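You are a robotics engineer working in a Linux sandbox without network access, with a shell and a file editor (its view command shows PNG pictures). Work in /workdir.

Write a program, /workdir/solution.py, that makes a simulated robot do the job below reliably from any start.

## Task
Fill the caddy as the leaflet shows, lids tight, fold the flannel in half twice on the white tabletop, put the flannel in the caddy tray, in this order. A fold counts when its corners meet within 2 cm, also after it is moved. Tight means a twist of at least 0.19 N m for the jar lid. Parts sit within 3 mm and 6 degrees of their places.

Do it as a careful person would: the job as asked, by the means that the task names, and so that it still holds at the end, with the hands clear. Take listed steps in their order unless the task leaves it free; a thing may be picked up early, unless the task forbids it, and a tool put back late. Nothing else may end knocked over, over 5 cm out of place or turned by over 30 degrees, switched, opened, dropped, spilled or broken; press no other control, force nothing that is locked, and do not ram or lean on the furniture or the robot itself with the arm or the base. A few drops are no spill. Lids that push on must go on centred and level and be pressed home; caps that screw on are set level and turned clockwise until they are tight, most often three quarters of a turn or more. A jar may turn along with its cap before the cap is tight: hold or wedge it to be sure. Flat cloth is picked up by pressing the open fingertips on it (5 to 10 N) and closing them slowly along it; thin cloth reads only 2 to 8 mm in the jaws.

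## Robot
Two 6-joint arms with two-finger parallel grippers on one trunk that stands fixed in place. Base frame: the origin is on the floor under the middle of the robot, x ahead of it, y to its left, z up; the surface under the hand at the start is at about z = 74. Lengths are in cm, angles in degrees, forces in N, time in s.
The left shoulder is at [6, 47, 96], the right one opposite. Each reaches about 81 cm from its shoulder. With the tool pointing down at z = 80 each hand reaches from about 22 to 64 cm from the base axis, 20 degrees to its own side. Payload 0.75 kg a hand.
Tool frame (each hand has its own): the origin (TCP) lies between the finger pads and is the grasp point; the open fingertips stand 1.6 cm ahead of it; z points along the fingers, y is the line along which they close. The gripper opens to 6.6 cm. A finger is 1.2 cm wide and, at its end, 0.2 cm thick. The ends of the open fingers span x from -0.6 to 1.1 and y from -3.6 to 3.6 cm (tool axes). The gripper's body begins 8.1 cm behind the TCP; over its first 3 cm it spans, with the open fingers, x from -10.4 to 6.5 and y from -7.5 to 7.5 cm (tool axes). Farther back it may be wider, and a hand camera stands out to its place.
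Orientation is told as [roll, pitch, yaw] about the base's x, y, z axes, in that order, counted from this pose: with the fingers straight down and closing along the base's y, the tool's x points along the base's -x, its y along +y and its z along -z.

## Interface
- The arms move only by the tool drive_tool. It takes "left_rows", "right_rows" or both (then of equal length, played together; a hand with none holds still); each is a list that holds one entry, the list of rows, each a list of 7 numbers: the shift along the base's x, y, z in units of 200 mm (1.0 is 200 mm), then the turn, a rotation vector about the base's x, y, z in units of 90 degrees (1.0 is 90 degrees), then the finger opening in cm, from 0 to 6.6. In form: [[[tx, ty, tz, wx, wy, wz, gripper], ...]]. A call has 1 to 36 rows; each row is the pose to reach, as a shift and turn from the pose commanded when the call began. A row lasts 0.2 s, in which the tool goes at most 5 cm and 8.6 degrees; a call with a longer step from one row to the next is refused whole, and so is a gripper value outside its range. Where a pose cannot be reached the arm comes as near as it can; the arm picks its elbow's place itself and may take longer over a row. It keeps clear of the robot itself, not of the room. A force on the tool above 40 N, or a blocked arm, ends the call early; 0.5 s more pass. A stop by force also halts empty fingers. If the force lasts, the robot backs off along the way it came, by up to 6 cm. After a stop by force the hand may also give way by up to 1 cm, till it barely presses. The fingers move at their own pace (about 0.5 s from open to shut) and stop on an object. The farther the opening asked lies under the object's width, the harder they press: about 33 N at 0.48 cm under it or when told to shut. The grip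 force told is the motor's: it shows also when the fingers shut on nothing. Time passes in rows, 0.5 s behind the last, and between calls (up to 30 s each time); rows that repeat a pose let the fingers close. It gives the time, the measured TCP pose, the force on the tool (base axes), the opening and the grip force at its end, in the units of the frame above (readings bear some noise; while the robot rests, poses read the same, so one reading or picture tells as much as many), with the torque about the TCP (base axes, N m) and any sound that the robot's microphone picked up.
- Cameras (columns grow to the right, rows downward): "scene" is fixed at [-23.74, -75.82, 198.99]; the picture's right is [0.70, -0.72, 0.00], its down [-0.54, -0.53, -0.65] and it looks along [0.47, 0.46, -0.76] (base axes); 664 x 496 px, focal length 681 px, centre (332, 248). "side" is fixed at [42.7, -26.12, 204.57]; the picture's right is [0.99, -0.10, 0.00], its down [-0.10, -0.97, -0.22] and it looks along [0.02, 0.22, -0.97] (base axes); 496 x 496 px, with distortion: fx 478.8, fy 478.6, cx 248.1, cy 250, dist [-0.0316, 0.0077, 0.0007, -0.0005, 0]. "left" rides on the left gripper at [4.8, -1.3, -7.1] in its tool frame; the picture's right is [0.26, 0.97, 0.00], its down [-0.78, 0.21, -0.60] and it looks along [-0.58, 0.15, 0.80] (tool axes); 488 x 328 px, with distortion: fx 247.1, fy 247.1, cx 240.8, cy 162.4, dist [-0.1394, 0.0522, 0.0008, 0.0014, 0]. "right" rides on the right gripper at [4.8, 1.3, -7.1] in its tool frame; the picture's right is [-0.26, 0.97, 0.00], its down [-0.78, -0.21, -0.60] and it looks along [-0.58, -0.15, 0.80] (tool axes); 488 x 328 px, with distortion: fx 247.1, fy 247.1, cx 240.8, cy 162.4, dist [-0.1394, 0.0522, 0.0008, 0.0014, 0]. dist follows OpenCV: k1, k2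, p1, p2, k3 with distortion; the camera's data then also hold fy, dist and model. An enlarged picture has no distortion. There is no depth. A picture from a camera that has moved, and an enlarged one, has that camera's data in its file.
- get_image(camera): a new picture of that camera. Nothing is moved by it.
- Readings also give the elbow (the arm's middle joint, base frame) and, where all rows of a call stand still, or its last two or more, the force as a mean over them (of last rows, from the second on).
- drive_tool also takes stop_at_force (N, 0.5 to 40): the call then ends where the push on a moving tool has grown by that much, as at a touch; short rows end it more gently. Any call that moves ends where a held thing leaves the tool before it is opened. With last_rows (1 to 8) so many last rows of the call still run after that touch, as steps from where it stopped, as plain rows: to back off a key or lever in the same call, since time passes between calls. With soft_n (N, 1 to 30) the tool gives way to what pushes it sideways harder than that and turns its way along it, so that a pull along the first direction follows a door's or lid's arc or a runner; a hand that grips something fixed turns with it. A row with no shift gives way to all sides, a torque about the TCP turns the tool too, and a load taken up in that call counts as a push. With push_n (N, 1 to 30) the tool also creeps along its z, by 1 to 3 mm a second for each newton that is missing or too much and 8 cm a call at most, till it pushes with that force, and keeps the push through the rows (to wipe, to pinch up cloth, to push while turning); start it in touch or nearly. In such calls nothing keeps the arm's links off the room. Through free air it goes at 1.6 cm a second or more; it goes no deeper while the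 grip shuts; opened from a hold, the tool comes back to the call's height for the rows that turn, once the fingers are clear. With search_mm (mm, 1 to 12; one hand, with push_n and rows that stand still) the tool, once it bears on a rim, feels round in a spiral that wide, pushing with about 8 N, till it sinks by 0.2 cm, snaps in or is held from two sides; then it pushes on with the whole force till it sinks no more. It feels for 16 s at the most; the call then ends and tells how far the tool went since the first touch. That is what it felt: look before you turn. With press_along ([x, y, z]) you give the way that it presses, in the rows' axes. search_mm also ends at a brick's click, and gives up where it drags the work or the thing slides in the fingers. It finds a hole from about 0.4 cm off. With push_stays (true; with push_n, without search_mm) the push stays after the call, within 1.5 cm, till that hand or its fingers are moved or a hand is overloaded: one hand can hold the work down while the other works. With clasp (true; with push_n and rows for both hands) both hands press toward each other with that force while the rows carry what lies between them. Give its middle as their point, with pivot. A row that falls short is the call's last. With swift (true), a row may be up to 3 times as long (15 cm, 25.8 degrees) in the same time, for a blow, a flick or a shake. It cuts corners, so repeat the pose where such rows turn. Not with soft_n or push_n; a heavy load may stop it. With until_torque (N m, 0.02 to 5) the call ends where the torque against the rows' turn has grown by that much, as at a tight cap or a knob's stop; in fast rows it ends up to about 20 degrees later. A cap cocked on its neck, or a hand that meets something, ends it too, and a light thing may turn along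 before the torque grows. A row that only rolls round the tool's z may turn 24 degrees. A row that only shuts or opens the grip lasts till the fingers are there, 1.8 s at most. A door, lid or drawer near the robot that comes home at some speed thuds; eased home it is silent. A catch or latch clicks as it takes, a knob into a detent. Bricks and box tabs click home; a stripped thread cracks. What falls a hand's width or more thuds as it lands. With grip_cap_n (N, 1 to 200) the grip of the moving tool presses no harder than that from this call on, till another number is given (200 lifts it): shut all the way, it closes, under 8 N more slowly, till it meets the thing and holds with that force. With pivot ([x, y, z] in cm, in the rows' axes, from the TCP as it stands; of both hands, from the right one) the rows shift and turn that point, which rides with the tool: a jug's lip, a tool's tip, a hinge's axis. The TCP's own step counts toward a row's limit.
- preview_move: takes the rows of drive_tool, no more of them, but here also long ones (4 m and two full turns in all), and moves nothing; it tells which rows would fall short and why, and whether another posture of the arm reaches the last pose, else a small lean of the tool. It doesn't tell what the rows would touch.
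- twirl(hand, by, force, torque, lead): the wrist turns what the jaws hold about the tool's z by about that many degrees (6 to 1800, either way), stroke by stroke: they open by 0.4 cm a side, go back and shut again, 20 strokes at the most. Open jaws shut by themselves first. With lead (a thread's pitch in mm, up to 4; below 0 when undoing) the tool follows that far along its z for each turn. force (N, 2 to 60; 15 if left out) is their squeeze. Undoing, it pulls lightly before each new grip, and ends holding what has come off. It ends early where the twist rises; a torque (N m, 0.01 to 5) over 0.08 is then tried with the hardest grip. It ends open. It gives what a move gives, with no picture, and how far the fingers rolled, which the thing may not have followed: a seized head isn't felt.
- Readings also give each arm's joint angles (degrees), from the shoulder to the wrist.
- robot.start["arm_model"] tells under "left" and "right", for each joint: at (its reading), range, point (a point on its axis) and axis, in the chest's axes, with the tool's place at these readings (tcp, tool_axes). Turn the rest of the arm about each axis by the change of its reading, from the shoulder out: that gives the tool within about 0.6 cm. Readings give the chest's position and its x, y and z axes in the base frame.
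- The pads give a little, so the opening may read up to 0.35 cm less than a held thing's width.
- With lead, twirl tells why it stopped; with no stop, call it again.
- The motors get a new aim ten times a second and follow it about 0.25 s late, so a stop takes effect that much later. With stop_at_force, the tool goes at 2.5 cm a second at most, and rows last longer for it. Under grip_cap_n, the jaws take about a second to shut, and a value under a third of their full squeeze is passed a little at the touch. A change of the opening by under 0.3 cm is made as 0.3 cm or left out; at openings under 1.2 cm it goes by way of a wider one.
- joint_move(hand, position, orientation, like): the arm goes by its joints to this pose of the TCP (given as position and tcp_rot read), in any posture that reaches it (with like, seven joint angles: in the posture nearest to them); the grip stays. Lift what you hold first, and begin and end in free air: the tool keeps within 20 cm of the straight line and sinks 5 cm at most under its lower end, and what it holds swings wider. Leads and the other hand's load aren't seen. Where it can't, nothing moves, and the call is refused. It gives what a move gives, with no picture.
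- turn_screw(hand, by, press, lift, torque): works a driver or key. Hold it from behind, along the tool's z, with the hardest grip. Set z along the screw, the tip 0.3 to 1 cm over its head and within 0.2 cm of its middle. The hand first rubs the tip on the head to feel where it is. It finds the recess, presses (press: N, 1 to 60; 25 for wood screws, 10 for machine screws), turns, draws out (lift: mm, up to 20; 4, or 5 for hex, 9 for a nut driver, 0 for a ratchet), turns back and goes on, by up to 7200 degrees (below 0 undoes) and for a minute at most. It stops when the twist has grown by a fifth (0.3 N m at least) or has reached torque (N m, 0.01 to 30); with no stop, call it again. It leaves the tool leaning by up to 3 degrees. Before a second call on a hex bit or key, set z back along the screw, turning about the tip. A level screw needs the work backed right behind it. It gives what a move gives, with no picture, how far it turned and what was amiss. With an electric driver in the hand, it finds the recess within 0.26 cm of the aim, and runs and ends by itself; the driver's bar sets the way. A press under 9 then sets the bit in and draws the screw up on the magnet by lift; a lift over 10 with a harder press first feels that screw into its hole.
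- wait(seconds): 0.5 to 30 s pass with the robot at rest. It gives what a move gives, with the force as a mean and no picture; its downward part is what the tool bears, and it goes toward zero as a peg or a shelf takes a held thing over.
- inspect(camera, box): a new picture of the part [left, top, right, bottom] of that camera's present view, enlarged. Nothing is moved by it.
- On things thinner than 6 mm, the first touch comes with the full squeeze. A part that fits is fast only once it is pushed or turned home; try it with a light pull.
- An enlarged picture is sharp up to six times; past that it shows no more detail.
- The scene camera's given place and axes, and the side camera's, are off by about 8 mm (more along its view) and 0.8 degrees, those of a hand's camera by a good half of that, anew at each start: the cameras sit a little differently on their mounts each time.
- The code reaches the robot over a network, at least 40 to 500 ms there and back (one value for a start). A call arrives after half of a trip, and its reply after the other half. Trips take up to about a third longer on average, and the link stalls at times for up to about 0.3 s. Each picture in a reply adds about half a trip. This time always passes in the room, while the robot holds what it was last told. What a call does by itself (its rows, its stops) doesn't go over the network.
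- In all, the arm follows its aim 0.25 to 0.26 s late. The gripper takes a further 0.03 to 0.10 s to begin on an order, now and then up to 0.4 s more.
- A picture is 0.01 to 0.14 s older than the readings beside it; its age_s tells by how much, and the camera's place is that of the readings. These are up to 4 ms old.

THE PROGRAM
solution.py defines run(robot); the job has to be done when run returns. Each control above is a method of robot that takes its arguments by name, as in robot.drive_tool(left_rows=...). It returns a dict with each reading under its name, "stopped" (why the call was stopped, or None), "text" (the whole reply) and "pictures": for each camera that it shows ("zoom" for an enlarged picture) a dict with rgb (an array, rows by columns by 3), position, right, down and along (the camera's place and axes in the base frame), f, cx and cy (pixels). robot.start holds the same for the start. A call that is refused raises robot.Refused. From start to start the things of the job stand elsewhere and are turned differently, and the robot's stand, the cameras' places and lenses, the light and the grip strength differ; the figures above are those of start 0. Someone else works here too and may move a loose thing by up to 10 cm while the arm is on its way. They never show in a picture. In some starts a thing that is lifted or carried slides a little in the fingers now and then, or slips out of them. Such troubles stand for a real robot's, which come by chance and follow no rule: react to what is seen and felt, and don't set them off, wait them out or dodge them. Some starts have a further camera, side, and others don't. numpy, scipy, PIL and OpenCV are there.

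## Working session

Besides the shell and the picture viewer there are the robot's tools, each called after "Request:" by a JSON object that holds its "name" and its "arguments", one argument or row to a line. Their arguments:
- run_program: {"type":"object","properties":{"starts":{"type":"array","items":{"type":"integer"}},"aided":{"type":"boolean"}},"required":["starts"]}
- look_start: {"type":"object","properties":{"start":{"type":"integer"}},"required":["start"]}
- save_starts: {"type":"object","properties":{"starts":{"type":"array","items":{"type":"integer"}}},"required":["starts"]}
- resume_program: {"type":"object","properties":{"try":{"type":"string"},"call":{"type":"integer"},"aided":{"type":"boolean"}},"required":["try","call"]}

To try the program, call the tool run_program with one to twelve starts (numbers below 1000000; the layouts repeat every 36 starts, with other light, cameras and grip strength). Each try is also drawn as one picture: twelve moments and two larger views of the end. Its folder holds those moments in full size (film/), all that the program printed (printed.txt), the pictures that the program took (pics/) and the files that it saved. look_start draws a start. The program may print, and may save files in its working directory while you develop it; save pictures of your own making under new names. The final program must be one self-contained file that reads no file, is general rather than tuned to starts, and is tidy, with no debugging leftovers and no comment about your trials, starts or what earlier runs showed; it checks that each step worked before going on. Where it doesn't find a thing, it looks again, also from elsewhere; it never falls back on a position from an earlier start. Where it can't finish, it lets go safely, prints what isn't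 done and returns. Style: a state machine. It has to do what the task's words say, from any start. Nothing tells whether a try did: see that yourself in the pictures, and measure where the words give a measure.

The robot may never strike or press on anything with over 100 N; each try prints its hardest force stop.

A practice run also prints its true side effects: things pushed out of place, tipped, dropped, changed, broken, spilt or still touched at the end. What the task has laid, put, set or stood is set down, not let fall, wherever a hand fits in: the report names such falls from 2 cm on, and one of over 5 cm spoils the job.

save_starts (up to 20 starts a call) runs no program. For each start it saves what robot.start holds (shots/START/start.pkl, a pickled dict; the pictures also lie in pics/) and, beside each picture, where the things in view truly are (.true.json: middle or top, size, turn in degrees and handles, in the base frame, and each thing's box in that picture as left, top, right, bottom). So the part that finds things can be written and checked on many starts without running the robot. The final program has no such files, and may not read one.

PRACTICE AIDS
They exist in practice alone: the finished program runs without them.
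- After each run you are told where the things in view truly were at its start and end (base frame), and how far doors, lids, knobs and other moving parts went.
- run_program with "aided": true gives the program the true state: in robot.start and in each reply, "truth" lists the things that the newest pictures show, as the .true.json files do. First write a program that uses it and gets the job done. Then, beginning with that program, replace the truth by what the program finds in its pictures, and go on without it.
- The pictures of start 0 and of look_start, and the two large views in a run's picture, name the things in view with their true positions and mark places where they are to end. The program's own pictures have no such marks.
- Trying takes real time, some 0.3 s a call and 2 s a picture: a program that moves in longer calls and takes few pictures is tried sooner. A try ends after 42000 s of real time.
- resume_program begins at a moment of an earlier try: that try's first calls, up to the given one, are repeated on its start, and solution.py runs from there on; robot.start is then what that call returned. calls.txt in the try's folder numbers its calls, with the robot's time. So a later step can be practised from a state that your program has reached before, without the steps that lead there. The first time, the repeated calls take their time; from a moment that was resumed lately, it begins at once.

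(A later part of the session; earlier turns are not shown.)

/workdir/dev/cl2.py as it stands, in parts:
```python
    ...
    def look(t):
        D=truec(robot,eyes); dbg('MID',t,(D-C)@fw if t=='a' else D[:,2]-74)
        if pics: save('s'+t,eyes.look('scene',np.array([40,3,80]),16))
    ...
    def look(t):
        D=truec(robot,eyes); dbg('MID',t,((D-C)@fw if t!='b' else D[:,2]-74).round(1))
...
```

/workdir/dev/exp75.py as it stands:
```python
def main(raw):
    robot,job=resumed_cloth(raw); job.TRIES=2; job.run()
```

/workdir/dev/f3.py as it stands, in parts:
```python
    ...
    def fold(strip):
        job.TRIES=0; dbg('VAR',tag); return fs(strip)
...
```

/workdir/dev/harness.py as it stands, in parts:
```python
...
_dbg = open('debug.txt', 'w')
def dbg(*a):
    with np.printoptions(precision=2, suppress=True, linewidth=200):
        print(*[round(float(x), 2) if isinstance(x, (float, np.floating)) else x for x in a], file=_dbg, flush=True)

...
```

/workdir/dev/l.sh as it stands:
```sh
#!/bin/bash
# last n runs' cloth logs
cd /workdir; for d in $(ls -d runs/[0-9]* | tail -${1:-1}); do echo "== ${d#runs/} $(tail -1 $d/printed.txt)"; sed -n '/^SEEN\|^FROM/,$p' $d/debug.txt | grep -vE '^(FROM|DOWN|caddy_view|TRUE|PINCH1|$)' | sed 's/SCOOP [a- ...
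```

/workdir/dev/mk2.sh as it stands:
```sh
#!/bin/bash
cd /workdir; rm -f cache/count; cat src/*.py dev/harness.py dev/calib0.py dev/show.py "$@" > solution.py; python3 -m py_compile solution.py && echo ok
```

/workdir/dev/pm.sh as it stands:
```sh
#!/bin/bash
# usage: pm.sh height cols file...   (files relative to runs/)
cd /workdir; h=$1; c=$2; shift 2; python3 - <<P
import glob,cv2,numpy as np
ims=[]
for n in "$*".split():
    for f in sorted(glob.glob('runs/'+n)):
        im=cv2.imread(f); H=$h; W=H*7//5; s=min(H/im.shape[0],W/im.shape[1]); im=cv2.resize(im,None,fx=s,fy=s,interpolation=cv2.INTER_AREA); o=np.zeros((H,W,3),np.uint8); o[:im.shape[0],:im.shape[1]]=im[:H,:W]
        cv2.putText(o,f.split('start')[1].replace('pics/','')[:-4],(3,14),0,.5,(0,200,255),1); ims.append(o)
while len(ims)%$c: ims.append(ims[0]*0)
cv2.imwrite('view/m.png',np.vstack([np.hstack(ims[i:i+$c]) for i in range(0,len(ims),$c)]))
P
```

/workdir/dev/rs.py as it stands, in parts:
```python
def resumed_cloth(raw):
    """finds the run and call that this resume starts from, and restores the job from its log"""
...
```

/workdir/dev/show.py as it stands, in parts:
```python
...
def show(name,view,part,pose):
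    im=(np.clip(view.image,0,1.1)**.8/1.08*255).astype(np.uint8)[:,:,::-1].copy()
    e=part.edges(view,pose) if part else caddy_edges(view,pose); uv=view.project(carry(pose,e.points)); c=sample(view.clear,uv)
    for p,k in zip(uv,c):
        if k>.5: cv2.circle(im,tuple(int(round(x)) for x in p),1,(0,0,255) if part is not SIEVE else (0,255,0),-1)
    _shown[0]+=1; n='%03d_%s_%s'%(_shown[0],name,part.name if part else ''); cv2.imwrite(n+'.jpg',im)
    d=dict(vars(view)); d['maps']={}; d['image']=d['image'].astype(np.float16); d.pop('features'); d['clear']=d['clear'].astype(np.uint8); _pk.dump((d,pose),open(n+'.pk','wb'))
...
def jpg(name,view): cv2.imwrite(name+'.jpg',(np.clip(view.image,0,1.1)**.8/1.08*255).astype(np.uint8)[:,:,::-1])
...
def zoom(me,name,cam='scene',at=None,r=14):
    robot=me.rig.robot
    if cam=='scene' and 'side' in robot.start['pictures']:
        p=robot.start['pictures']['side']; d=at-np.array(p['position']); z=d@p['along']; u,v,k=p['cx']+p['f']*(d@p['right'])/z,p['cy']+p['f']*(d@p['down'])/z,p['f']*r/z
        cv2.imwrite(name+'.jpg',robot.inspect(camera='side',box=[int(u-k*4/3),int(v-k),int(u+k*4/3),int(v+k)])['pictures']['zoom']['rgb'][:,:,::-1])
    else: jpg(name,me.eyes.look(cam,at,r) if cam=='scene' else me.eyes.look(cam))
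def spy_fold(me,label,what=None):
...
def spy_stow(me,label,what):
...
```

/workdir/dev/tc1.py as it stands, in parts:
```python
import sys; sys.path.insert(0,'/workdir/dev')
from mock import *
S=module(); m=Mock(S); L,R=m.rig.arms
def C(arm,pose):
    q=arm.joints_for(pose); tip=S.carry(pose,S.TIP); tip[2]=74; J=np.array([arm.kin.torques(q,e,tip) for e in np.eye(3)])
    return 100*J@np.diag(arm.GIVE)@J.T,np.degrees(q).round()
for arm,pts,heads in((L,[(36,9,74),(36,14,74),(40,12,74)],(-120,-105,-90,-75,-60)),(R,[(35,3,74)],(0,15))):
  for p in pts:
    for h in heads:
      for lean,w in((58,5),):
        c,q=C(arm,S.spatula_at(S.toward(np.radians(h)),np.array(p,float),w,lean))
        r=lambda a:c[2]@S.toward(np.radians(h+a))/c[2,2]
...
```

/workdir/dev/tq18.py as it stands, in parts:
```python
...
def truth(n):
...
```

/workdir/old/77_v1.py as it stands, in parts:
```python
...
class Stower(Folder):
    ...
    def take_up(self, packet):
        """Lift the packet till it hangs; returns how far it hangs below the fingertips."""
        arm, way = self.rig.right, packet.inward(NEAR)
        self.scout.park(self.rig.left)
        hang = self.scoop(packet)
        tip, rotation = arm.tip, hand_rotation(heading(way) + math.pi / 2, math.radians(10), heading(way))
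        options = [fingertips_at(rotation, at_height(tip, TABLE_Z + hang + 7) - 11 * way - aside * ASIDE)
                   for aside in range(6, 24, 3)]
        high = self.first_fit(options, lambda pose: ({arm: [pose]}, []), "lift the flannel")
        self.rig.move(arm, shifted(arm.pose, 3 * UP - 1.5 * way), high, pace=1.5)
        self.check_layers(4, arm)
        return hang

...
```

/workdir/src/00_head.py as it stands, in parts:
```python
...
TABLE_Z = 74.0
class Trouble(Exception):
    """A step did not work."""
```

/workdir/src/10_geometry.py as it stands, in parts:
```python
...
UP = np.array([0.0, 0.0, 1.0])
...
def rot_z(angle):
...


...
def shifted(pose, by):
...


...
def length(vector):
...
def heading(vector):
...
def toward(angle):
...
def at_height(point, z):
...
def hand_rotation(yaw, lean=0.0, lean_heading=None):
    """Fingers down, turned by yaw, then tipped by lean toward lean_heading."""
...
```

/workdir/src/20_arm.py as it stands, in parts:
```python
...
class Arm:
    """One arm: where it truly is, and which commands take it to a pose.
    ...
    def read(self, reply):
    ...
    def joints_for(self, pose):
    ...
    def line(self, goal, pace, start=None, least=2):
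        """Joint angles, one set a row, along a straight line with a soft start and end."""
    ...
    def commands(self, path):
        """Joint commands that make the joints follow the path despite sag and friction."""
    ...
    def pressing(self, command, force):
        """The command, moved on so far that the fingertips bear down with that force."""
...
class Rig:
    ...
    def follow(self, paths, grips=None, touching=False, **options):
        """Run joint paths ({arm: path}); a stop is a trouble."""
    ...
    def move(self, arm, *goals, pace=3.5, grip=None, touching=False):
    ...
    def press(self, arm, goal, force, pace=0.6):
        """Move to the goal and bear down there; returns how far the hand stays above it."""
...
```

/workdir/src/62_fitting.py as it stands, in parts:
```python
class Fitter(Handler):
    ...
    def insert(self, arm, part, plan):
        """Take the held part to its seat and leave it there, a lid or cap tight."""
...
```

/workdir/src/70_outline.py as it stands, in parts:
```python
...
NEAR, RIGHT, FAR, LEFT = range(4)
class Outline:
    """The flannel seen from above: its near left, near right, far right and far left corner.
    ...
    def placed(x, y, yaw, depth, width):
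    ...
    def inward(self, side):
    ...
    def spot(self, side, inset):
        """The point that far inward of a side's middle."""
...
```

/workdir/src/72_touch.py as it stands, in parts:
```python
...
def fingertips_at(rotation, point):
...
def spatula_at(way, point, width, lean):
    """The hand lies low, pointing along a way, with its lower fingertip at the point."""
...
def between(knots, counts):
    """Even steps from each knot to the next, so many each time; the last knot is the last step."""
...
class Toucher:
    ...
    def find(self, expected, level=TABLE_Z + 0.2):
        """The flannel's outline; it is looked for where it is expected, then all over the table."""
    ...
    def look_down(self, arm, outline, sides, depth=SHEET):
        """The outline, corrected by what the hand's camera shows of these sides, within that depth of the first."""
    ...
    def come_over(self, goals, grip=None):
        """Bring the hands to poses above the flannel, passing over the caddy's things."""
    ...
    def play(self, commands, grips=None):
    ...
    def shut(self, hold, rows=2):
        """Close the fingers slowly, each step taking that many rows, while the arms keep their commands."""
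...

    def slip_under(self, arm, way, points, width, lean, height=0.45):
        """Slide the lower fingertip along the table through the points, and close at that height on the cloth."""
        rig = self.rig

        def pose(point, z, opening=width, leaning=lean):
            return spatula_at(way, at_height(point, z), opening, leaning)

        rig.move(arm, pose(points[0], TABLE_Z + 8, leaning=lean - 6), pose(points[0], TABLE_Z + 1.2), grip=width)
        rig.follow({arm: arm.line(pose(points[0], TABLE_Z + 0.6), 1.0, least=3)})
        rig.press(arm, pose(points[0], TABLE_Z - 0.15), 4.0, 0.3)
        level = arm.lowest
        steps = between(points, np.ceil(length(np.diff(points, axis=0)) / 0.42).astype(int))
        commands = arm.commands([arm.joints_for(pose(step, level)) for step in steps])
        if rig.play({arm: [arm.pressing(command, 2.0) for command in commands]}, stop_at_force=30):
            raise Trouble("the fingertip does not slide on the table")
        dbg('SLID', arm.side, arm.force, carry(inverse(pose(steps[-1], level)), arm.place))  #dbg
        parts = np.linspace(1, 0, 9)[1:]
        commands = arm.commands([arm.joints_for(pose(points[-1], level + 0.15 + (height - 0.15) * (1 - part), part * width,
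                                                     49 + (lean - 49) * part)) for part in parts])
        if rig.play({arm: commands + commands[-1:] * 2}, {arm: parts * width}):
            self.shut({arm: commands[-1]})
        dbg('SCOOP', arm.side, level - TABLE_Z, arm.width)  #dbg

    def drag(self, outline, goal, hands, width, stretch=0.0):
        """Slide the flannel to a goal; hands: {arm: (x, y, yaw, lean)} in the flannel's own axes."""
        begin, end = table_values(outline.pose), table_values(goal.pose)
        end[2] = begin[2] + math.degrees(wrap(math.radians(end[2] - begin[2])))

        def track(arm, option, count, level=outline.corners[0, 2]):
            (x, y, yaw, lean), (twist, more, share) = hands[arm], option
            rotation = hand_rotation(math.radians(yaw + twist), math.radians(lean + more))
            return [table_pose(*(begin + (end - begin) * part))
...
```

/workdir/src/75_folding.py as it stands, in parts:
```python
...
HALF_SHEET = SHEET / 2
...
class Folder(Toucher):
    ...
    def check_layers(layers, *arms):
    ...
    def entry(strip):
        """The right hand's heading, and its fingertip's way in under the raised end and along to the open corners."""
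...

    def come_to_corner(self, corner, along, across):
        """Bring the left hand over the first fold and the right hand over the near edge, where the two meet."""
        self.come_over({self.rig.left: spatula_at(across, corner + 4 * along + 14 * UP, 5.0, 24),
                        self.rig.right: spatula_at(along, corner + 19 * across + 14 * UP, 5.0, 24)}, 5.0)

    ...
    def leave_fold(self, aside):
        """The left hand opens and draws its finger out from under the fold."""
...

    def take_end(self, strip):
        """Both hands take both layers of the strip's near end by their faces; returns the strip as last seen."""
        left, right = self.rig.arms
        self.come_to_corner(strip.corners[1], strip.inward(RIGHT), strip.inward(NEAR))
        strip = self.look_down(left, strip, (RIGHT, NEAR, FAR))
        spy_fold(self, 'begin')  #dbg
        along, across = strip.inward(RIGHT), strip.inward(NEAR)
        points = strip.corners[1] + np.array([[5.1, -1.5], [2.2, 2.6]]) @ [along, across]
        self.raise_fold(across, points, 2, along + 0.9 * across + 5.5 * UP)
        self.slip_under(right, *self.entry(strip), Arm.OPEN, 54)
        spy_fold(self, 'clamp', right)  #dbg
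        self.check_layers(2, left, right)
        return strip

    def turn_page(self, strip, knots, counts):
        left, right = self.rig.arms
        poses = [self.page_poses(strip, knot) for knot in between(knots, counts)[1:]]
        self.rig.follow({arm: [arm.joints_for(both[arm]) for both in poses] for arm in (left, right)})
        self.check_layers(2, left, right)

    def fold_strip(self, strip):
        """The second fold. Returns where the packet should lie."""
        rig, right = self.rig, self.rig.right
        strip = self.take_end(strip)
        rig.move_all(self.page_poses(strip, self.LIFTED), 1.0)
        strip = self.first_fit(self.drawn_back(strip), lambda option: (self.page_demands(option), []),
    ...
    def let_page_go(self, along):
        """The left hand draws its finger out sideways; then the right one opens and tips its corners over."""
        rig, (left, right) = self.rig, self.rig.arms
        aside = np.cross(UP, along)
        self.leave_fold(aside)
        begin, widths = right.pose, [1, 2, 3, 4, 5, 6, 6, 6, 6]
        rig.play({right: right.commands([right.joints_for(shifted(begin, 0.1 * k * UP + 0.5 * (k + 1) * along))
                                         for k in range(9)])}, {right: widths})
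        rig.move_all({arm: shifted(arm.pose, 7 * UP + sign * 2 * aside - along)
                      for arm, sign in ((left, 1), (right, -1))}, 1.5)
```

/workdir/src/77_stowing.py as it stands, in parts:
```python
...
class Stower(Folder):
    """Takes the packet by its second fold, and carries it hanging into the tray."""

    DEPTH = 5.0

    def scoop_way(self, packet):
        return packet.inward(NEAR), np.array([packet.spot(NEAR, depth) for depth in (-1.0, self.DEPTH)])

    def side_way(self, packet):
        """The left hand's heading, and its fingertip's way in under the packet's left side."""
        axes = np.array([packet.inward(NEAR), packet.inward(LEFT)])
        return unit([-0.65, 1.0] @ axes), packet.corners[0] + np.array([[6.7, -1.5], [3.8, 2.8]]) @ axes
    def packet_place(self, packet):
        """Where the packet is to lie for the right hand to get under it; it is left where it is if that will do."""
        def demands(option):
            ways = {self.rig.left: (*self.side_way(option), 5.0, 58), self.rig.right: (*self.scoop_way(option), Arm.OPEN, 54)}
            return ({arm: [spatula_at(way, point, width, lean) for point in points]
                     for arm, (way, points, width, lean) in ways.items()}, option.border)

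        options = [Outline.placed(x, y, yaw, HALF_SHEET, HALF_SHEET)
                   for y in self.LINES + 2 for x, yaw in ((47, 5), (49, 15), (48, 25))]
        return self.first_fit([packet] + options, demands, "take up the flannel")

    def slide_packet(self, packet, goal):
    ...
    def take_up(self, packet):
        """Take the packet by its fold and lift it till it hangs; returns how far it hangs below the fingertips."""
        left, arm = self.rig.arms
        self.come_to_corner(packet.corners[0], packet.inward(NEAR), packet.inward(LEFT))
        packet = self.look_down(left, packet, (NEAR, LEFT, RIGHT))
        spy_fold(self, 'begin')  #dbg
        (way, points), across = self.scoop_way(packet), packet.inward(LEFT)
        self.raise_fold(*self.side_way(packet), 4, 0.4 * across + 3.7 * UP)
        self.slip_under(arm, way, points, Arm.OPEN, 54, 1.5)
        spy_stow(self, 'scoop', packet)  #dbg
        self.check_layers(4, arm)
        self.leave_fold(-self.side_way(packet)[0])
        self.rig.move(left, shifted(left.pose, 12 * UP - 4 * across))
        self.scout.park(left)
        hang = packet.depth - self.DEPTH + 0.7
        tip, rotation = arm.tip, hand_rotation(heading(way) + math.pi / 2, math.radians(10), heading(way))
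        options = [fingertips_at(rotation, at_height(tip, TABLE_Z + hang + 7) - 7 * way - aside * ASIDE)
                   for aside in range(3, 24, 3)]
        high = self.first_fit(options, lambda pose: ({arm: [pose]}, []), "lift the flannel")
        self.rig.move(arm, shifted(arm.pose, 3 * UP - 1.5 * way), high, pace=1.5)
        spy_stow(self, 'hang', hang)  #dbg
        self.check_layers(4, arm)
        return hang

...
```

```bash
cd /workdir && cat > dev/exp77.py <<'E'
def main(raw):
    robot,job=resumed_cloth(raw); F=job.folder; rig=job.rig; L,R=rig.arms; eyes=job.eyes
    packet=F.find(job.flannel,74.4); way,across=packet.inward(NEAR),packet.inward(LEFT)
    F.come_to_corner(packet.corners[0],way,across)
    packet=F.look_down(L,packet,(NEAR,LEFT,RIGHT)); way,across=packet.inward(NEAR),packet.inward(LEFT)
    target=at_height(packet.corners[0],74.5)+2*way+2*across
    rig.move(L,fingertips_at(hand_rotation(heading(across),math.radians(42),heading(across))@rot_z(math.pi),target-9*across+4*way+1.5*UP),grip=6.6)
    def snap(n):
        jpg(n,eyes.look('left',target+2*across,5)); return np.array(robot.truth['flannel']['own_corners'])
    C0=snap('k0'); u=np.argsort(-C0[:,2])
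    w,lean=Arm.OPEN,54
    pose=lambda d,z: spatula_at(way,at_height(packet.spot(NEAR,d),z),w,lean)
    rig.move(R,spatula_at(way,at_height(packet.spot(NEAR,-1),82),w,48),pose(-1,75.2),grip=w)
    rig.follow({R:R.line(pose(-1,74.6),1.0,least=3)}); rig.press(R,pose(-1,73.85),4.0,.3); level=R.lowest; d0=-1
    for i,d in enumerate((0.5,1.3,2.1,3.0,4.0,5.0)):
        c=R.commands([R.joints_for(pose(x,level)) for x in np.linspace(d0,d,4)[1:]]); rig.play({R:[R.pressing(k,2.0) for k in c]}); d0=d
        C=snap('k%d'%(i+1)); dbg(d,'lag',(R.place-pose(d,level)[:3,3])@way,'F',R.force,'moved',((C-C0)@way)[u])
E
dev/mk2.sh dev/rs.py dev/exp77.py
```

```text
ok
```

Request:
{"name": "resume_program", "arguments": {
  "try": "102_start7",
  "call": 517,
  "aided": true
}}

```text
start 7: the program ran to its end; ended at 858 s after 22 calls; force stops 0; side effects: flannel is still touched; picture: runs/113_start7/film.png
truly, at the start (base frame, cm): caddy middle [45.3, -28.9, 75.5], turned -8.0 degrees; soaking jar middle [57.2, 28.4, 76.8], turned -20.0 degrees; ring sieve middle [40.3, 46.4, 76.3], turned 124.0 degrees; silver wash bottle middle [48.5, 54.2, 78.5], turned 147.0 degrees; eye loupe middle [35.8, 21.9, 76.2], turned -58.0 degrees; ring brush middle [29.2, 34.6, 78.5], turned -107.0 degrees; jar lid middle [43.2, 29.1, 74.7], turned 175.0 degrees; bottle cap middle [31.4, 28.0, 75.0], turned 62.0 degrees; flannel middle [49.9, 5.5, 74.2], its own corners [[34.3, 19.0, 74.1], [35.9, -9.5, 74.3], [65.5, -8.1, 74.1], [64.0, 20.5, 74.1]], 96% lying open; white tabletop top [56.2, 7.5, 74.0], turned -90.0 degrees; caddy tray top [45.9, -24.3, 74.8], turned -8.0 degrees
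truly, at the end (base frame, cm): caddy middle [45.3, -28.9, 75.5], turned -8.0 degrees; soaking jar middle [37.6, -37.9, 77.6], turned 144.0 degrees; silver wash bottle middle [44.5, -40.9, 79.3], turned 117.0 degrees; eye loupe middle [51.1, -41.7, 77.0], turned -55.0 degrees; ring brush middle [48.3, -36.4, 79.4], turned 28.0 degrees; jar lid middle [37.6, -37.9, 80.0], turned -125.0 degrees; bottle cap middle [44.5, -40.9, 83.4], turned 55.0 degrees; flannel middle [42.1, 3.7, 74.5], its own corners [[49.3, -2.2, 74.1], [49.8, -2.3, 74.8], [49.8, -2.0, 74.4], [49.8, -2.3, 74.3]], 25% lying open; white tabletop top [56.2, 7.5, 74.0], turned -90.0 degrees; caddy tray top [45.9, -24.3, 74.8], turned -8.0 degrees; leaflet middle [76.6, -2.5, 87.3], turned -86.0 degrees
```

```bash
cd /workdir && cat runs/113_start7/debug.txt | tail -9; dev/pm.sh 300 4 113_start7/k{0,1,2,3,4,5,6}.jpg
```

```text
FROM 102_start7 517 0.02
SEEN 3 2 [42.4  4.2  8. ] [15.2 14.7 14.5 14.6] [1.  0.6 0.6 1. ] true spread 0.93 x [ 0.2  0.2  0.1 -0.4] y [-0.1  0.2 -0.1  0.1]
DOWN left [0.38 0.69 1.   0.69] [0.12 0.29 0.15 0.32]
0.5 lag -1.07 F [ -8.1 -11.9   9.7] moved [0. 0. 0. 0.]
1.3 lag -1.24 F [ -8.3 -11.1  10.4] moved [0. 0. 0. 0.]
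2.1 lag -1.43 F [ -8.  -11.2   8.3] moved [0. 0. 0. 0.]
3.0 lag -1.67 F [-13.9 -13.3  13.4] moved [0. 0. 0. 0.]
4.0 lag -1.83 F [ -9.9 -11.7  10.7] moved [0. 0. 0. 0.]
5.0 lag -1.83 F [ -7.8 -10.7   8.2] moved [0.  0.  0.1 0.1]
```

View /workdir/view/m.png

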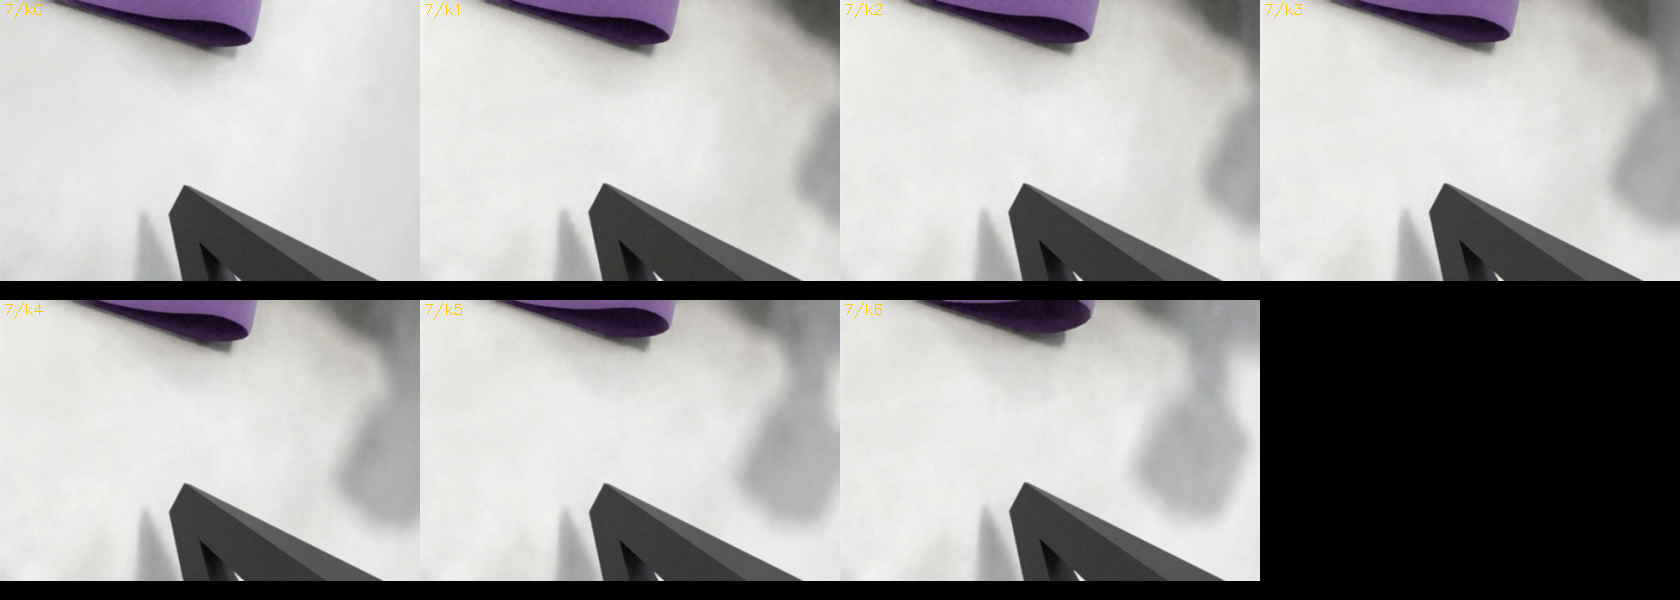

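```bash
cd /workdir && python3 - <<'E'
import sys; sys.path.insert(0,'dev')
from sub import sub
s=open('src/72_touch.py').read()
a=s.index('    def slip_under'); b=s.index('    def drag(')
s=s[:a]+'''    def slip_under(self, arm, way, points, width, lean):
        """Slide the lower fingertip along the table through the points, and close on the cloth that lies on it.

        The table's friction holds the fingertip back: the arm is sent on by what is missing, and unbent again
        before the fingers close.
        """
        rig = self.rig

        def pose(point, z, opening=width, leaning=lean):
            return spatula_at(way, at_height(point, z), opening, leaning)

        def slide(*knots):
            steps = between(knots, np.ceil(length(np.diff(knots, axis=0)) / 0.42).astype(int))
            commands = arm.commands([arm.joints_for(pose(step, level)) for step in steps])
            if rig.play({arm: [arm.pressing(command, 2.0) for command in commands]}, stop_at_force=30):
                raise Trouble("the fingertip does not slide on the table")
            return at_height(pose(points[-1], level)[:3, 3] - arm.place, 0.0)

        rig.move(arm, pose(points[0], TABLE_Z + 8, leaning=lean - 6), pose(points[0], TABLE_Z + 1.2), grip=width)
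        rig.follow({arm: arm.line(pose(points[0], TABLE_Z + 0.6), 1.0, least=3)})
        rig.press(arm, pose(points[0], TABLE_Z - 0.15), 4.0, 0.3)
        level, aim = arm.lowest, points[-1]
        missing = slide(*points)
        dbg('SLID', arm.side, arm.force, missing[:2])  #dbg
        if missing @ way > 0.5:
            aim, missing = aim + missing, slide(aim, aim + missing)
            dbg('SLID', arm.side, arm.force, missing[:2])  #dbg
        if length(missing) > 1.0:
            raise Trouble("the fingertip does not slide on the table")
        reached = points[-1] - missing
        slide(aim, reached)
        spy_slide(self, arm)  #dbg
        parts = np.linspace(1, 0, 9)[1:]
        commands = arm.commands([arm.joints_for(pose(reached, level + 0.45 - 0.3 * part, part * width,
                                                     49 + (lean - 49) * part)) for part in parts])
        if rig.play({arm: commands + commands[-1:] * 2}, {arm: parts * width}):
            self.shut({arm: commands[-1]})
        dbg('SCOOP', arm.side, level - TABLE_Z, arm.width)  #dbg

'''+s[b:]
open('src/72_touch.py','w').write(s)

s=open('src/75_folding.py').read()
a=s.index('    def come_to_corner'); b=s.index('    def turn_page')
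s=s[:a]+'''    def take_end(self, strip):
        """Take both layers of the strip's near end by their faces; returns the strip as last seen.

        The left hand gets under the first fold and raises it, so that the right one can get under the open corners.
        Its fingertip slides partly toward the robot, for straight ahead it would dig into the table.
        """
        rig, (left, right) = self.rig, self.rig.arms
        along, across = strip.inward(RIGHT), strip.inward(NEAR)
        self.come_over({left: spatula_at(across, strip.corners[1] + 4 * along + 14 * UP, 5.0, 24),
                        right: spatula_at(along, strip.corners[2] + 4 * across + 14 * UP, 5.0, 24)}, 5.0)
        strip = self.look_down(left, strip, (RIGHT, NEAR, FAR))
        spy_fold(self, 'begin')  #dbg
        along, across = strip.inward(RIGHT), strip.inward(NEAR)
        points = strip.corners[1] + np.array([[5.1, -1.5], [2.2, 2.6], [3.2, 3.5]]) @ [along, across]
        self.slip_under(left, across, points[:2], 5.0, 58)
        spy_fold(self, 'grip', left)  #dbg
        self.check_layers(2, left)
        rig.move(left, spatula_at(across, at_height(points[2], TABLE_Z + 5.5), 0.0, 52), pace=1.0)
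        spy_fold(self, 'ramp', left)  #dbg
        self.slip_under(right, *self.entry(strip), Arm.OPEN, 54)
        spy_fold(self, 'clamp', right)  #dbg
        self.check_layers(2, left, right)
        return strip

'''+s[b:]
s=s.replace('''        aside = np.cross(UP, along)
        self.leave_fold(aside)
''','''        aside, begin = np.cross(UP, along), left.pose
        upper, widths = begin[:3, 1] * np.sign(begin[2, 1]), [1.0, 1.5] + [2.0] * 7
        rig.play({left: left.commands([left.joints_for(shifted(begin, width / 2 * upper + 0.7 * max(k - 2, 0) * aside))
                                       for k, width in enumerate(widths)])}, {left: widths})
''')
open('src/75_folding.py','w').write(s)

s=open('src/77_stowing.py').read()
a=s.index('    DEPTH = 5.0'); b=s.index('        options = [Outline.placed(x, y, yaw')
s=s[:a]+'''    DEPTH = 4.0
    SLANT = 2.5

    def scoop_way(self, packet):
        """The right hand's heading, and its fingertip's slanting way in under the fold."""
        return packet.inward(NEAR), np.array([packet.spot(NEAR, -1.0) - self.SLANT * packet.inward(LEFT),
                                              packet.spot(NEAR, self.DEPTH)])

    def packet_place(self, packet):
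        """Where the packet is to lie for the right hand to get under it; it is left where it is if that will do."""
        def demands(option):
            way, points = self.scoop_way(option)
            return {self.rig.right: [spatula_at(way, point, Arm.OPEN, 54) for point in points]}, option.border

'''+s[b:]
a=s.index('        left, arm = self.rig.arms'); b=s.index('        hang = packet.depth')
s=s[:a]+'''        arm, way = self.rig.right, packet.inward(NEAR)
        self.come_over({arm: spatula_at(way, packet.spot(NEAR, 1.0) + 14 * UP, 5.0, 24)}, 5.0)
        packet = self.look_down(arm, packet, (NEAR, LEFT))
        way, points = self.scoop_way(packet)
        self.slip_under(arm, way, points, Arm.OPEN, 54)
        spy_stow(self, 'scoop', packet)  #dbg
        self.check_layers(4, arm)
'''+s[b:]
open('src/77_stowing.py','w').write(s)
open('dev/show.py','a').write('''def spy_slide(me,arm):
    robot=me.rig.robot
    if 'flannel' not in getattr(robot,'truth',{}) or me.rig.left.grip<1 or arm.side=='left': return
    C0=np.array(robot.truth['flannel']['own_corners']); zoom(me,'slid',arm.side); C=np.array(robot.truth['flannel']['own_corners'])
    _dbg.write(' | slid moved %s'%(C-C0)[np.argsort(-C[:,2]),:2].round(1).tolist())
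''')
E
dev/mk2.sh dev/rs.py dev/exp75.py
```

```text
ok
```

Request:
{"name": "resume_program", "arguments": {
  "try": "102_start7",
  "call": 517,
  "aided": true
}}

```text
start 7: the program ran to its end; ended at 936 s after 67 calls; force stops 0; side effects: none; picture: runs/114_start7/film.png
truly, at the start (base frame, cm): caddy middle [45.3, -28.9, 75.5], turned -8.0 degrees; soaking jar middle [57.2, 28.4, 76.8], turned -20.0 degrees; ring sieve middle [40.3, 46.4, 76.3], turned 124.0 degrees; silver wash bottle middle [48.5, 54.2, 78.5], turned 147.0 degrees; eye loupe middle [35.8, 21.9, 76.2], turned -58.0 degrees; ring brush middle [29.2, 34.6, 78.5], turned -107.0 degrees; jar lid middle [43.2, 29.1, 74.7], turned 175.0 degrees; bottle cap middle [31.4, 28.0, 75.0], turned 62.0 degrees; flannel middle [49.9, 5.5, 74.2], its own corners [[34.3, 19.0, 74.1], [35.9, -9.5, 74.3], [65.5, -8.1, 74.1], [64.0, 20.5, 74.1]], 96% lying open; white tabletop top [56.2, 7.5, 74.0], turned -90.0 degrees; caddy tray top [45.9, -24.3, 74.8], turned -8.0 degrees
truly, at the end (base frame, cm): caddy middle [45.3, -28.9, 75.5], turned -8.0 degrees; soaking jar middle [37.6, -37.9, 77.6], turned 144.0 degrees; silver wash bottle middle [44.5, -40.9, 79.3], turned 117.0 degrees; eye loupe middle [51.1, -41.7, 77.0], turned -55.0 degrees; ring brush middle [48.3, -36.4, 79.4], turned 28.0 degrees; jar lid middle [37.6, -37.9, 80.0], turned -125.0 degrees; bottle cap middle [44.5, -40.9, 83.4], turned 55.0 degrees; flannel middle [27.7, -18.5, 75.6], its own corners [[21.3, -19.2, 73.8], [23.0, -23.1, 74.1], [21.9, -20.4, 74.1], [21.5, -20.2, 74.0]], 17% lying open; white tabletop top [56.2, 7.5, 74.0], turned -90.0 degrees; caddy tray top [45.9, -24.3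, 74.8], turned -8.0 degrees
stow: the caddy is not in sight
view_flannel: the flannel's outline is not in sight
not done:
```

Request:
{"name": "resume_program", "arguments": {
  "try": "102_start8",
  "call": 462,
  "aided": true
}}

```text
start 8: the program ran to its end; ended at 811 s after 32 calls; force stops 0; side effects: none; picture: runs/115_start8/film.png
truly, at the start (base frame, cm): caddy middle [41.1, -26.3, 75.5], turned -78.0 degrees; soaking jar middle [27.4, 19.5, 76.8], turned 53.0 degrees; ring sieve middle [46.1, 43.5, 76.3], turned 17.0 degrees; silver wash bottle middle [34.7, 32.5, 78.5], turned -56.0 degrees; eye loupe middle [42.1, 53.4, 76.2], turned 174.0 degrees; ring brush middle [36.4, 43.3, 78.5], turned -117.0 degrees; jar lid middle [45.3, 26.1, 74.7], turned 38.0 degrees; bottle cap middle [29.3, 11.3, 75.0], turned 155.0 degrees; flannel middle [48.2, 4.5, 74.2], its own corners [[31.9, 17.2, 74.1], [34.9, -11.2, 74.3], [64.5, -8.3, 74.1], [61.6, 20.2, 74.1]], 96% lying open; white tabletop top [56.2, 7.5, 74.0], turned -90.0 degrees; caddy tray top [45.6, -25.4, 74.8], turned -78.0 degrees
truly, at the end (base frame, cm): caddy middle [41.1, -26.3, 75.5], turned -78.0 degrees; soaking jar middle [30.0, -22.0, 77.6], turned -114.0 degrees; silver wash bottle middle [29.5, -29.5, 79.3], turned -109.0 degrees; eye loupe middle [30.9, -35.9, 77.0], turned 56.0 degrees; ring brush middle [35.0, -31.6, 79.3], turned -140.0 degrees; jar lid middle [30.0, -22.0, 80.0], turned 165.0 degrees; bottle cap middle [29.5, -29.4, 83.5], turned 136.0 degrees; flannel middle [47.9, 1.2, 74.4], its own corners [[57.6, 0.4, 74.1], [57.4, -0.4, 75.0], [57.6, 0.7, 74.4], [57.9, 0.2, 74.3]], 27% lying open; white tabletop top [56.2,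 7.5, 74.0], turned -90.0 degrees; caddy tray top [45.6, -25.4, 74.8], turned -78.0 degrees; leaflet middle [77.7, -6.1, 87.3], turned -92.0 degrees
stow: the fingertip does not slide on the table
stow: the fingertip does not slide on the table
not done:
```

Request:
{"name": "resume_program", "arguments": {
  "try": "102_start6",
  "call": 448,
  "aided": true
}}

```text
start 6: the program ran to its end; ended at 1006 s after 72 calls; force stops 0; side effects: none; picture: runs/116_start6/film.png
truly, at the start (base frame, cm): caddy middle [42.5, -29.1, 75.5], turned -158.0 degrees; soaking jar middle [27.5, -2.1, 76.8], turned 59.0 degrees; ring sieve middle [37.2, 32.2, 76.3], turned 65.0 degrees; silver wash bottle middle [30.6, 27.2, 78.5], turned -51.0 degrees; eye loupe middle [57.7, 35.3, 76.2], turned 28.0 degrees; ring brush middle [27.8, 36.9, 78.5], turned -74.0 degrees; jar lid middle [34.7, 47.0, 74.7], turned -92.0 degrees; bottle cap middle [46.4, 26.8, 75.0], turned 111.0 degrees; flannel middle [49.7, 6.1, 74.2], its own corners [[33.7, 19.2, 74.1], [36.1, -9.3, 74.3], [65.7, -7.1, 74.1], [63.4, 21.5, 74.1]], 97% lying open; white tabletop top [56.2, 7.5, 74.0], turned -90.0 degrees; caddy tray top [44.2, -33.4, 74.8], turned -158.0 degrees
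truly, at the end (base frame, cm): caddy middle [42.5, -29.1, 75.5], turned -158.0 degrees; soaking jar middle [44.7, -17.4, 77.6], turned -107.0 degrees; silver wash bottle middle [37.3, -18.2, 79.3], turned -103.0 degrees; eye loupe middle [31.2, -20.7, 77.0], turned -77.0 degrees; ring brush middle [36.2, -24.1, 79.3], turned 173.0 degrees; jar lid middle [44.7, -17.4, 80.0], turned -17.0 degrees; bottle cap middle [37.3, -18.2, 83.4], turned -132.0 degrees; flannel middle [46.7, 2.5, 74.4], its own corners [[56.1, 2.0, 74.1], [56.2, 0.4, 74.8], [56.5, 0.9, 74.4], [56.4, 1.9, 74.3]], 27% lying open; white tabletop top [56.2, 7.5, 74.0], turned -90.0 degrees; caddy tray top [44.2, -33.4, 74.8], turned -158.0 degrees; leaflet middle [76.6, -12.1, 87.3], turned -93.0 degrees
stow: the fingertip does not slide on the table
stow: the fingertip does not slide on the table
not done:
```

```bash
cd /workdir && W=500 dev/l.sh 3
```

```text
== 114_start7 not done: 
SEEN 3 2 [42.4 4.2 8. ] [15.2 14.7 14.5 14.6] [1. 0.6 0.6 1. ] true spread 0.93 x [0.2 0.2 0.1 -0.4] y [-0.1 0.2 -0.1 0.1]
SLID right [2.7 10. -5. ] [0.09 -0.14] | slid moved [[0.0, 0.0], [0.0, 0.0], [0.0, 0.0], [0.0, 0.0]] | scoop 0.35 pushed -0.5 -0.4 -0.5 -1.0 | hang 11.5 true 10.4 11.0 11.3 11.0TRAY [1. 0.] (1, 10, 24)
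find_caddy 45.99 -28.56 0.01 [48.6 -48. 44. ]
find_caddy 42 -28 0.02 [46.2 -28.8 -4. ]
find_caddy 50 -22 0.05 [58.8 -48. 36. ]
find_caddy 36 -36 0.01 [46.8 -20.4 172. ]
find_caddy 52 -36 0.02 [46.8 -19.8 172. ]
find_caddy 34 -18 0.06 [42.6 -47.4 28. ]
TROUBLE 30 stow the caddy is not in sight 
SEEN 40 2 [33.7 -19.5 -16.3] [11.1 4.9 9.6 3.5] [0.1 0.9 1. 0.9] true spread 4.26 x [1.7 -0.1 -0.6 -1. ] y [-2. 0.3 0.4 1.3]
SEEN 45 2 [29.3 -18.3 2. ] [10.9 14.6 9.8 13.1] [0.1 0.8 0.9 1. ] true spread 4.26 x [1. -0. -0.4 -0.6] y [-2.4 0.3 0.5 1.5]
SEEN 60 2 [28.2 -19.3 -4.8] [11.1 16. 11.2 13.8] [0.6 0.4 0.7 0.9] true spread 4.26 x [1.3 -0.1 -0.5 -0.8] y [-2.3 0.3 0.5 1.5]
SEEN 64 2 [29.2 -18.1 4.4] [11.4 15.8 8.6 15.5] [0.9 0.9 0.8 1. ] true spread 4.26 x [0.9 -0. -0.4 -0.5] y [-2.5 0.3 0.6 1.6]
TROUBLE 64 view_flannel the flannel's outline is not in sight 
== 115_start8 not done: 
SEEN 3 2 [44.4 2.7 15.6] [15.4 13.9 14.5 14.9] [1. 0.9 0.8 1. ] true spread 1.12 x [-0.4 0.2 0.1 0. ] y [-0.2 0.3 -0.2 0.1]
SLID right [-10.6 -8.6 9.5] [2.15 -1.5 ]
SLID right [2.7 9.1 -5.9] [-1.78 1.26]
TROUBLE 11 stow the fingertip does not slide on the table 
SEEN 19 2 [46. 1.8 30.4] [15.7 14.4 14.2 14.9] [1. 0.6 0.7 1. ] true spread 1.12 x [-0.5 0.3 0.1 0.1] y [-0.2 0.3 -0.2 0.2]
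SLID right [-8.6 -7.4 8.8] [1.62 -1.05]
SLID right [-0.2 -2.9 1.1] [-1.61 1.3 ]
TROUBLE 27 stow the fingertip does not slide on the table 
== 116_start6 not done: 
SEEN 5 1 [48.8 5.3 -90.5] [29.9 14.9 29.6 14.8] [0.9 1. 0.8 0.3] true gaps [0.5 0.5]
F2SLID left [6.1 -2.1 -4. ] [-0.38 -0.12]
 | grip 0.25 Q -0.1 0.3 | ramp 0.23 Q -0.5 1.4SLID right [2.2 12.3 -6.4] [0.27 -0.46]
 | clamp 0.22 Q-tip -2.5 -2.3 2.6 d 0.0 -0.5 0.2 | back E 48.8 -0.5 | seen err -0.5 -0.2 yaw 4 | laid Q-tip 0.6 -1.8 3.1 Emoved 1.1 0.7 | end SPREAD 1.68 Q-E -0.4 -1.2 0.4 Emoved 2.9 -0.2
SEEN 39 2 [43. 4.4 11.7] [15.2 14.2 14.5 14.6] [1. 0.4 0.4 0.7] true spread 1.68 x [-0.4 -0.2 0.4 0.2] y [-0.7 -0.4 0.4 0.7]
SEEN 43 2 [43.1 4.3 12.1] [14.8 14.2 15.6 14.6] [1. 1. 0.6 1. ] true spread 1.68 x [-0.4 -0.2 0.4 0.2] y [-0.7 -0.4 0.4 0.7]
SLID right [-9.6 -9. 10. ] [1.82 -1.33]
SLID right [3.5 9.3 -5.3] [-1.62 1.04]
TROUBLE 51 stow the fingertip does not slide on the table 
SEEN 59 2 [44.6 3.4 25.5] [15.1 14.6 15.1 14.3] [1. 0.3 0.5 0.9] true spread 1.76 x [-0.6 -0.1 0.4 0.3] y [-0.6 -0.4 0.3 0.7]
SLID right [-7.5 -4.7 7.4] [2.13 -1.49]
SLID right [2.3 8. -5.6] [-1.62 1.07]
TROUBLE 67 stow the fingertip does not slide on the table 
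```

```bash
cd /workdir && cat >> dev/tc1.py <<'E'
print()
for arm,p,h,lean,w in((L,(36,12,74),-90,58,5),(L,(40,12,74),-111,58,5),(R,(36,3,74),6,54,6.6),(R,(38,3,74),15,54,6.6),(R,(38,3,74),15,45,6.6),(R,(38,3,74),-10,54,6.6)):
    c,q=C(arm,S.spatula_at(S.toward(np.radians(h)),np.array(p,float),w,lean)); K=np.linalg.inv(c)
    F=[K@S.toward(np.radians(h+a)) for a in(-75,-60,-45,-30,0,30)]
    print(arm.side,h,lean,'N/Fh',np.round([-f[2]/np.hypot(*f[:2]) for f in F],2),'Fh per cm',np.round([np.hypot(*f[:2]) for f in F],1))
E
python3 dev/tc1.py | tail -6
cat > dev/exp78.py <<'E'
def main(raw):
    robot,job=resumed_cloth(raw); F=job.folder; rig=job.rig; L,R=rig.arms; eyes=job.eyes
    packet=F.find(job.flannel,74.4); F.slide_packet(packet,Outline.placed(48,28,0,HALF_SHEET,HALF_SHEET))
    way=toward(math.radians(14)); w,lean=6.6,54; end=np.array([41,2,74.])
    pose=lambda p,z: spatula_at(way,at_height(p,z),w,lean)
    F.come_over({R:pose(end,86)},w)
    for a in (0,-25,-45,-60):
      for f,lift,opt in ((2,0,{}),(1,0,{}),(0,0,{}),(0,.1,{}),(0,0,dict(push_n=1,press_along=[0,0,-1]))):
        d=toward(heading(way)+math.radians(a)); p0=end-6*d
        rig.move(R,pose(end-3*d,77),pose(p0,75.2)); rig.follow({R:R.line(pose(p0,74.6),1.0,least=3)}); rig.press(R,pose(p0,73.85),4.0,.3); level=R.lowest; out=[]
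        for k in range(3):
            c=R.commands([R.joints_for(pose(p0+x*d,level+lift)) for x in np.linspace(2*k,2*k+2,6)[1:]]); stop=rig.play({R:[R.pressing(x,f) for x in c]},**opt)
            out.append('%.1f/%.2f%s'%((pose(p0+(2*k+2)*d,level)[:3,3]-R.place)@d,R.lowest-level,'!' if stop else ''))
        dbg(a,f,lift,'push' if opt else '',level-74,*out)
        rig.move(R,shifted(R.pose,2*UP),pace=1.0)
E
dev/mk2.sh dev/rs.py dev/exp78.py
```

```text
left -90 58 N/Fh [-0.46  0.15  0.44  0.52  0.57  0.59] Fh per cm [13.9 13.3 23.4 34.7 51.5 55.4]
left -111 58 N/Fh [-0.49 -0.39 -0.06  0.23  0.41  0.46] Fh per cm [17.7 12.3 11.1 15.5 27.3 34.1]
right 6 54 N/Fh [-0.46 -0.36  0.14  0.36  0.44  0.46] Fh per cm [18.6 10.4  9.6 17.4 33.6 42. ]
right 15 54 N/Fh [-0.46 -0.13  0.37  0.43  0.46  0.47] Fh per cm [17.2  8.  15.8 28.2 48.4 56.2]
right 15 45 N/Fh [-0.48 -0.13  0.35  0.44  0.48  0.49] Fh per cm [14.9  8.  14.5 25.  42.1 48.5]
right -10 54 N/Fh [-0.43 -0.4  -0.25  0.12  0.38  0.42] Fh per cm [20.1 14.3  9.5  9.5 20.2 29. ]
ok
```

Request:
{"name": "resume_program", "arguments": {
  "try": "102_start8",
  "call": 462,
  "aided": true
}}

```text
start 8: the program ran to its end; ended at 988 s after 155 calls; force stops 0; side effects: none; picture: runs/117_start8/film.png
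truly, at the start (base frame, cm): caddy middle [41.1, -26.3, 75.5], turned -78.0 degrees; soaking jar middle [27.4, 19.5, 76.8], turned 53.0 degrees; ring sieve middle [46.1, 43.5, 76.3], turned 17.0 degrees; silver wash bottle middle [34.7, 32.5, 78.5], turned -56.0 degrees; eye loupe middle [42.1, 53.4, 76.2], turned 174.0 degrees; ring brush middle [36.4, 43.3, 78.5], turned -117.0 degrees; jar lid middle [45.3, 26.1, 74.7], turned 38.0 degrees; bottle cap middle [29.3, 11.3, 75.0], turned 155.0 degrees; flannel middle [48.2, 4.5, 74.2], its own corners [[31.9, 17.2, 74.1], [34.9, -11.2, 74.3], [64.5, -8.3, 74.1], [61.6, 20.2, 74.1]], 96% lying open; white tabletop top [56.2, 7.5, 74.0], turned -90.0 degrees; caddy tray top [45.6, -25.4, 74.8], turned -78.0 degrees
truly, at the end (base frame, cm): caddy middle [41.1, -26.3, 75.5], turned -78.0 degrees; soaking jar middle [30.0, -22.0, 77.6], turned -114.0 degrees; silver wash bottle middle [29.5, -29.5, 79.3], turned -109.0 degrees; eye loupe middle [30.9, -35.9, 77.0], turned 56.0 degrees; ring brush middle [35.0, -31.6, 79.3], turned -140.0 degrees; jar lid middle [30.0, -22.0, 80.0], turned 165.0 degrees; bottle cap middle [29.5, -29.4, 83.5], turned 136.0 degrees; flannel middle [48.0, 28.0, 74.4], its own corners [[54.6, 20.9, 74.1], [54.2, 20.6, 75.0], [54.8, 21.1, 74.5], [54.7, 20.6, 74.3]], 25% lying open; white tabletop top [56.2, 7.5, 74.0], turned -90.0 degrees; caddy tray top [45.6, -25.4, 74.8], turned -78.0 degrees; leaflet middle [77.7, -6.1, 87.3], turned -92.0 degrees
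```

```bash
cd /workdir && tail -22 runs/117_start8/debug.txt
```

```text
SEEN 3 2 [44.4  2.7 15.6] [15.4 13.9 14.5 14.9] [1.  0.9 0.8 1. ] true spread 1.12 x [-0.4  0.2  0.1  0. ] y [-0.2  0.3 -0.2  0.1]
DRAG [44.45  2.71 15.64] [48. 28.  0.] [(0, 0, 1.0)]
0 2 0  0.24 1.2/0.02 1.6/0.05 1.7/0.04
0 1 0  0.27 1.0/0.00 1.4/0.02 1.2/0.01
0 0 0  0.27 0.6/0.01 0.8/0.00 0.4/0.03
0 0 0.1  0.27 -0.1/0.05 -0.1/0.11 -0.1/0.11
0 0 0 push 0.26 0.0/0.42 0.2/0.02 0.2/0.04
-25 2 0  0.25 1.6/0.03 2.3/0.01 2.6/0.05
-25 1 0  0.25 1.7/0.02 2.3/0.04 2.3/0.03
-25 0 0  0.27 0.2/0.00 0.1/0.04 0.5/0.03
-25 0 0.1  0.26 0.1/0.05 -0.0/0.10 -0.1/0.08
-25 0 0 push 0.28 0.5/-0.02 -0.2/0.14 0.8/0.01
-45 2 0  0.25 1.0/0.06 0.7/0.05 0.4/0.06
-45 1 0  0.28 -0.0/0.09 0.1/0.03 -0.1/0.03
-45 0 0  0.25 -0.1/0.08 0.1/0.06 -0.1/0.08
-45 0 0.1  0.3 -0.1/0.28 -0.1/0.15 -0.1/0.19
-45 0 0 push 0.27 0.2/0.04 0.6/0.04 1.1/0.03
-60 2 0  0.26 1.6/0.04 2.2/0.05 2.1/0.04
-60 1 0  0.28 0.8/0.03 0.7/0.01 0.8/0.02
-60 0 0  0.31 0.0/0.04 0.1/0.00 0.0/-0.02
-60 0 0.1  0.28 0.0/0.14 -0.1/0.19 -0.1/0.14
-60 0 0 push 0.29 0.8/0.02 2.0/0.03 3.4/0.03
```

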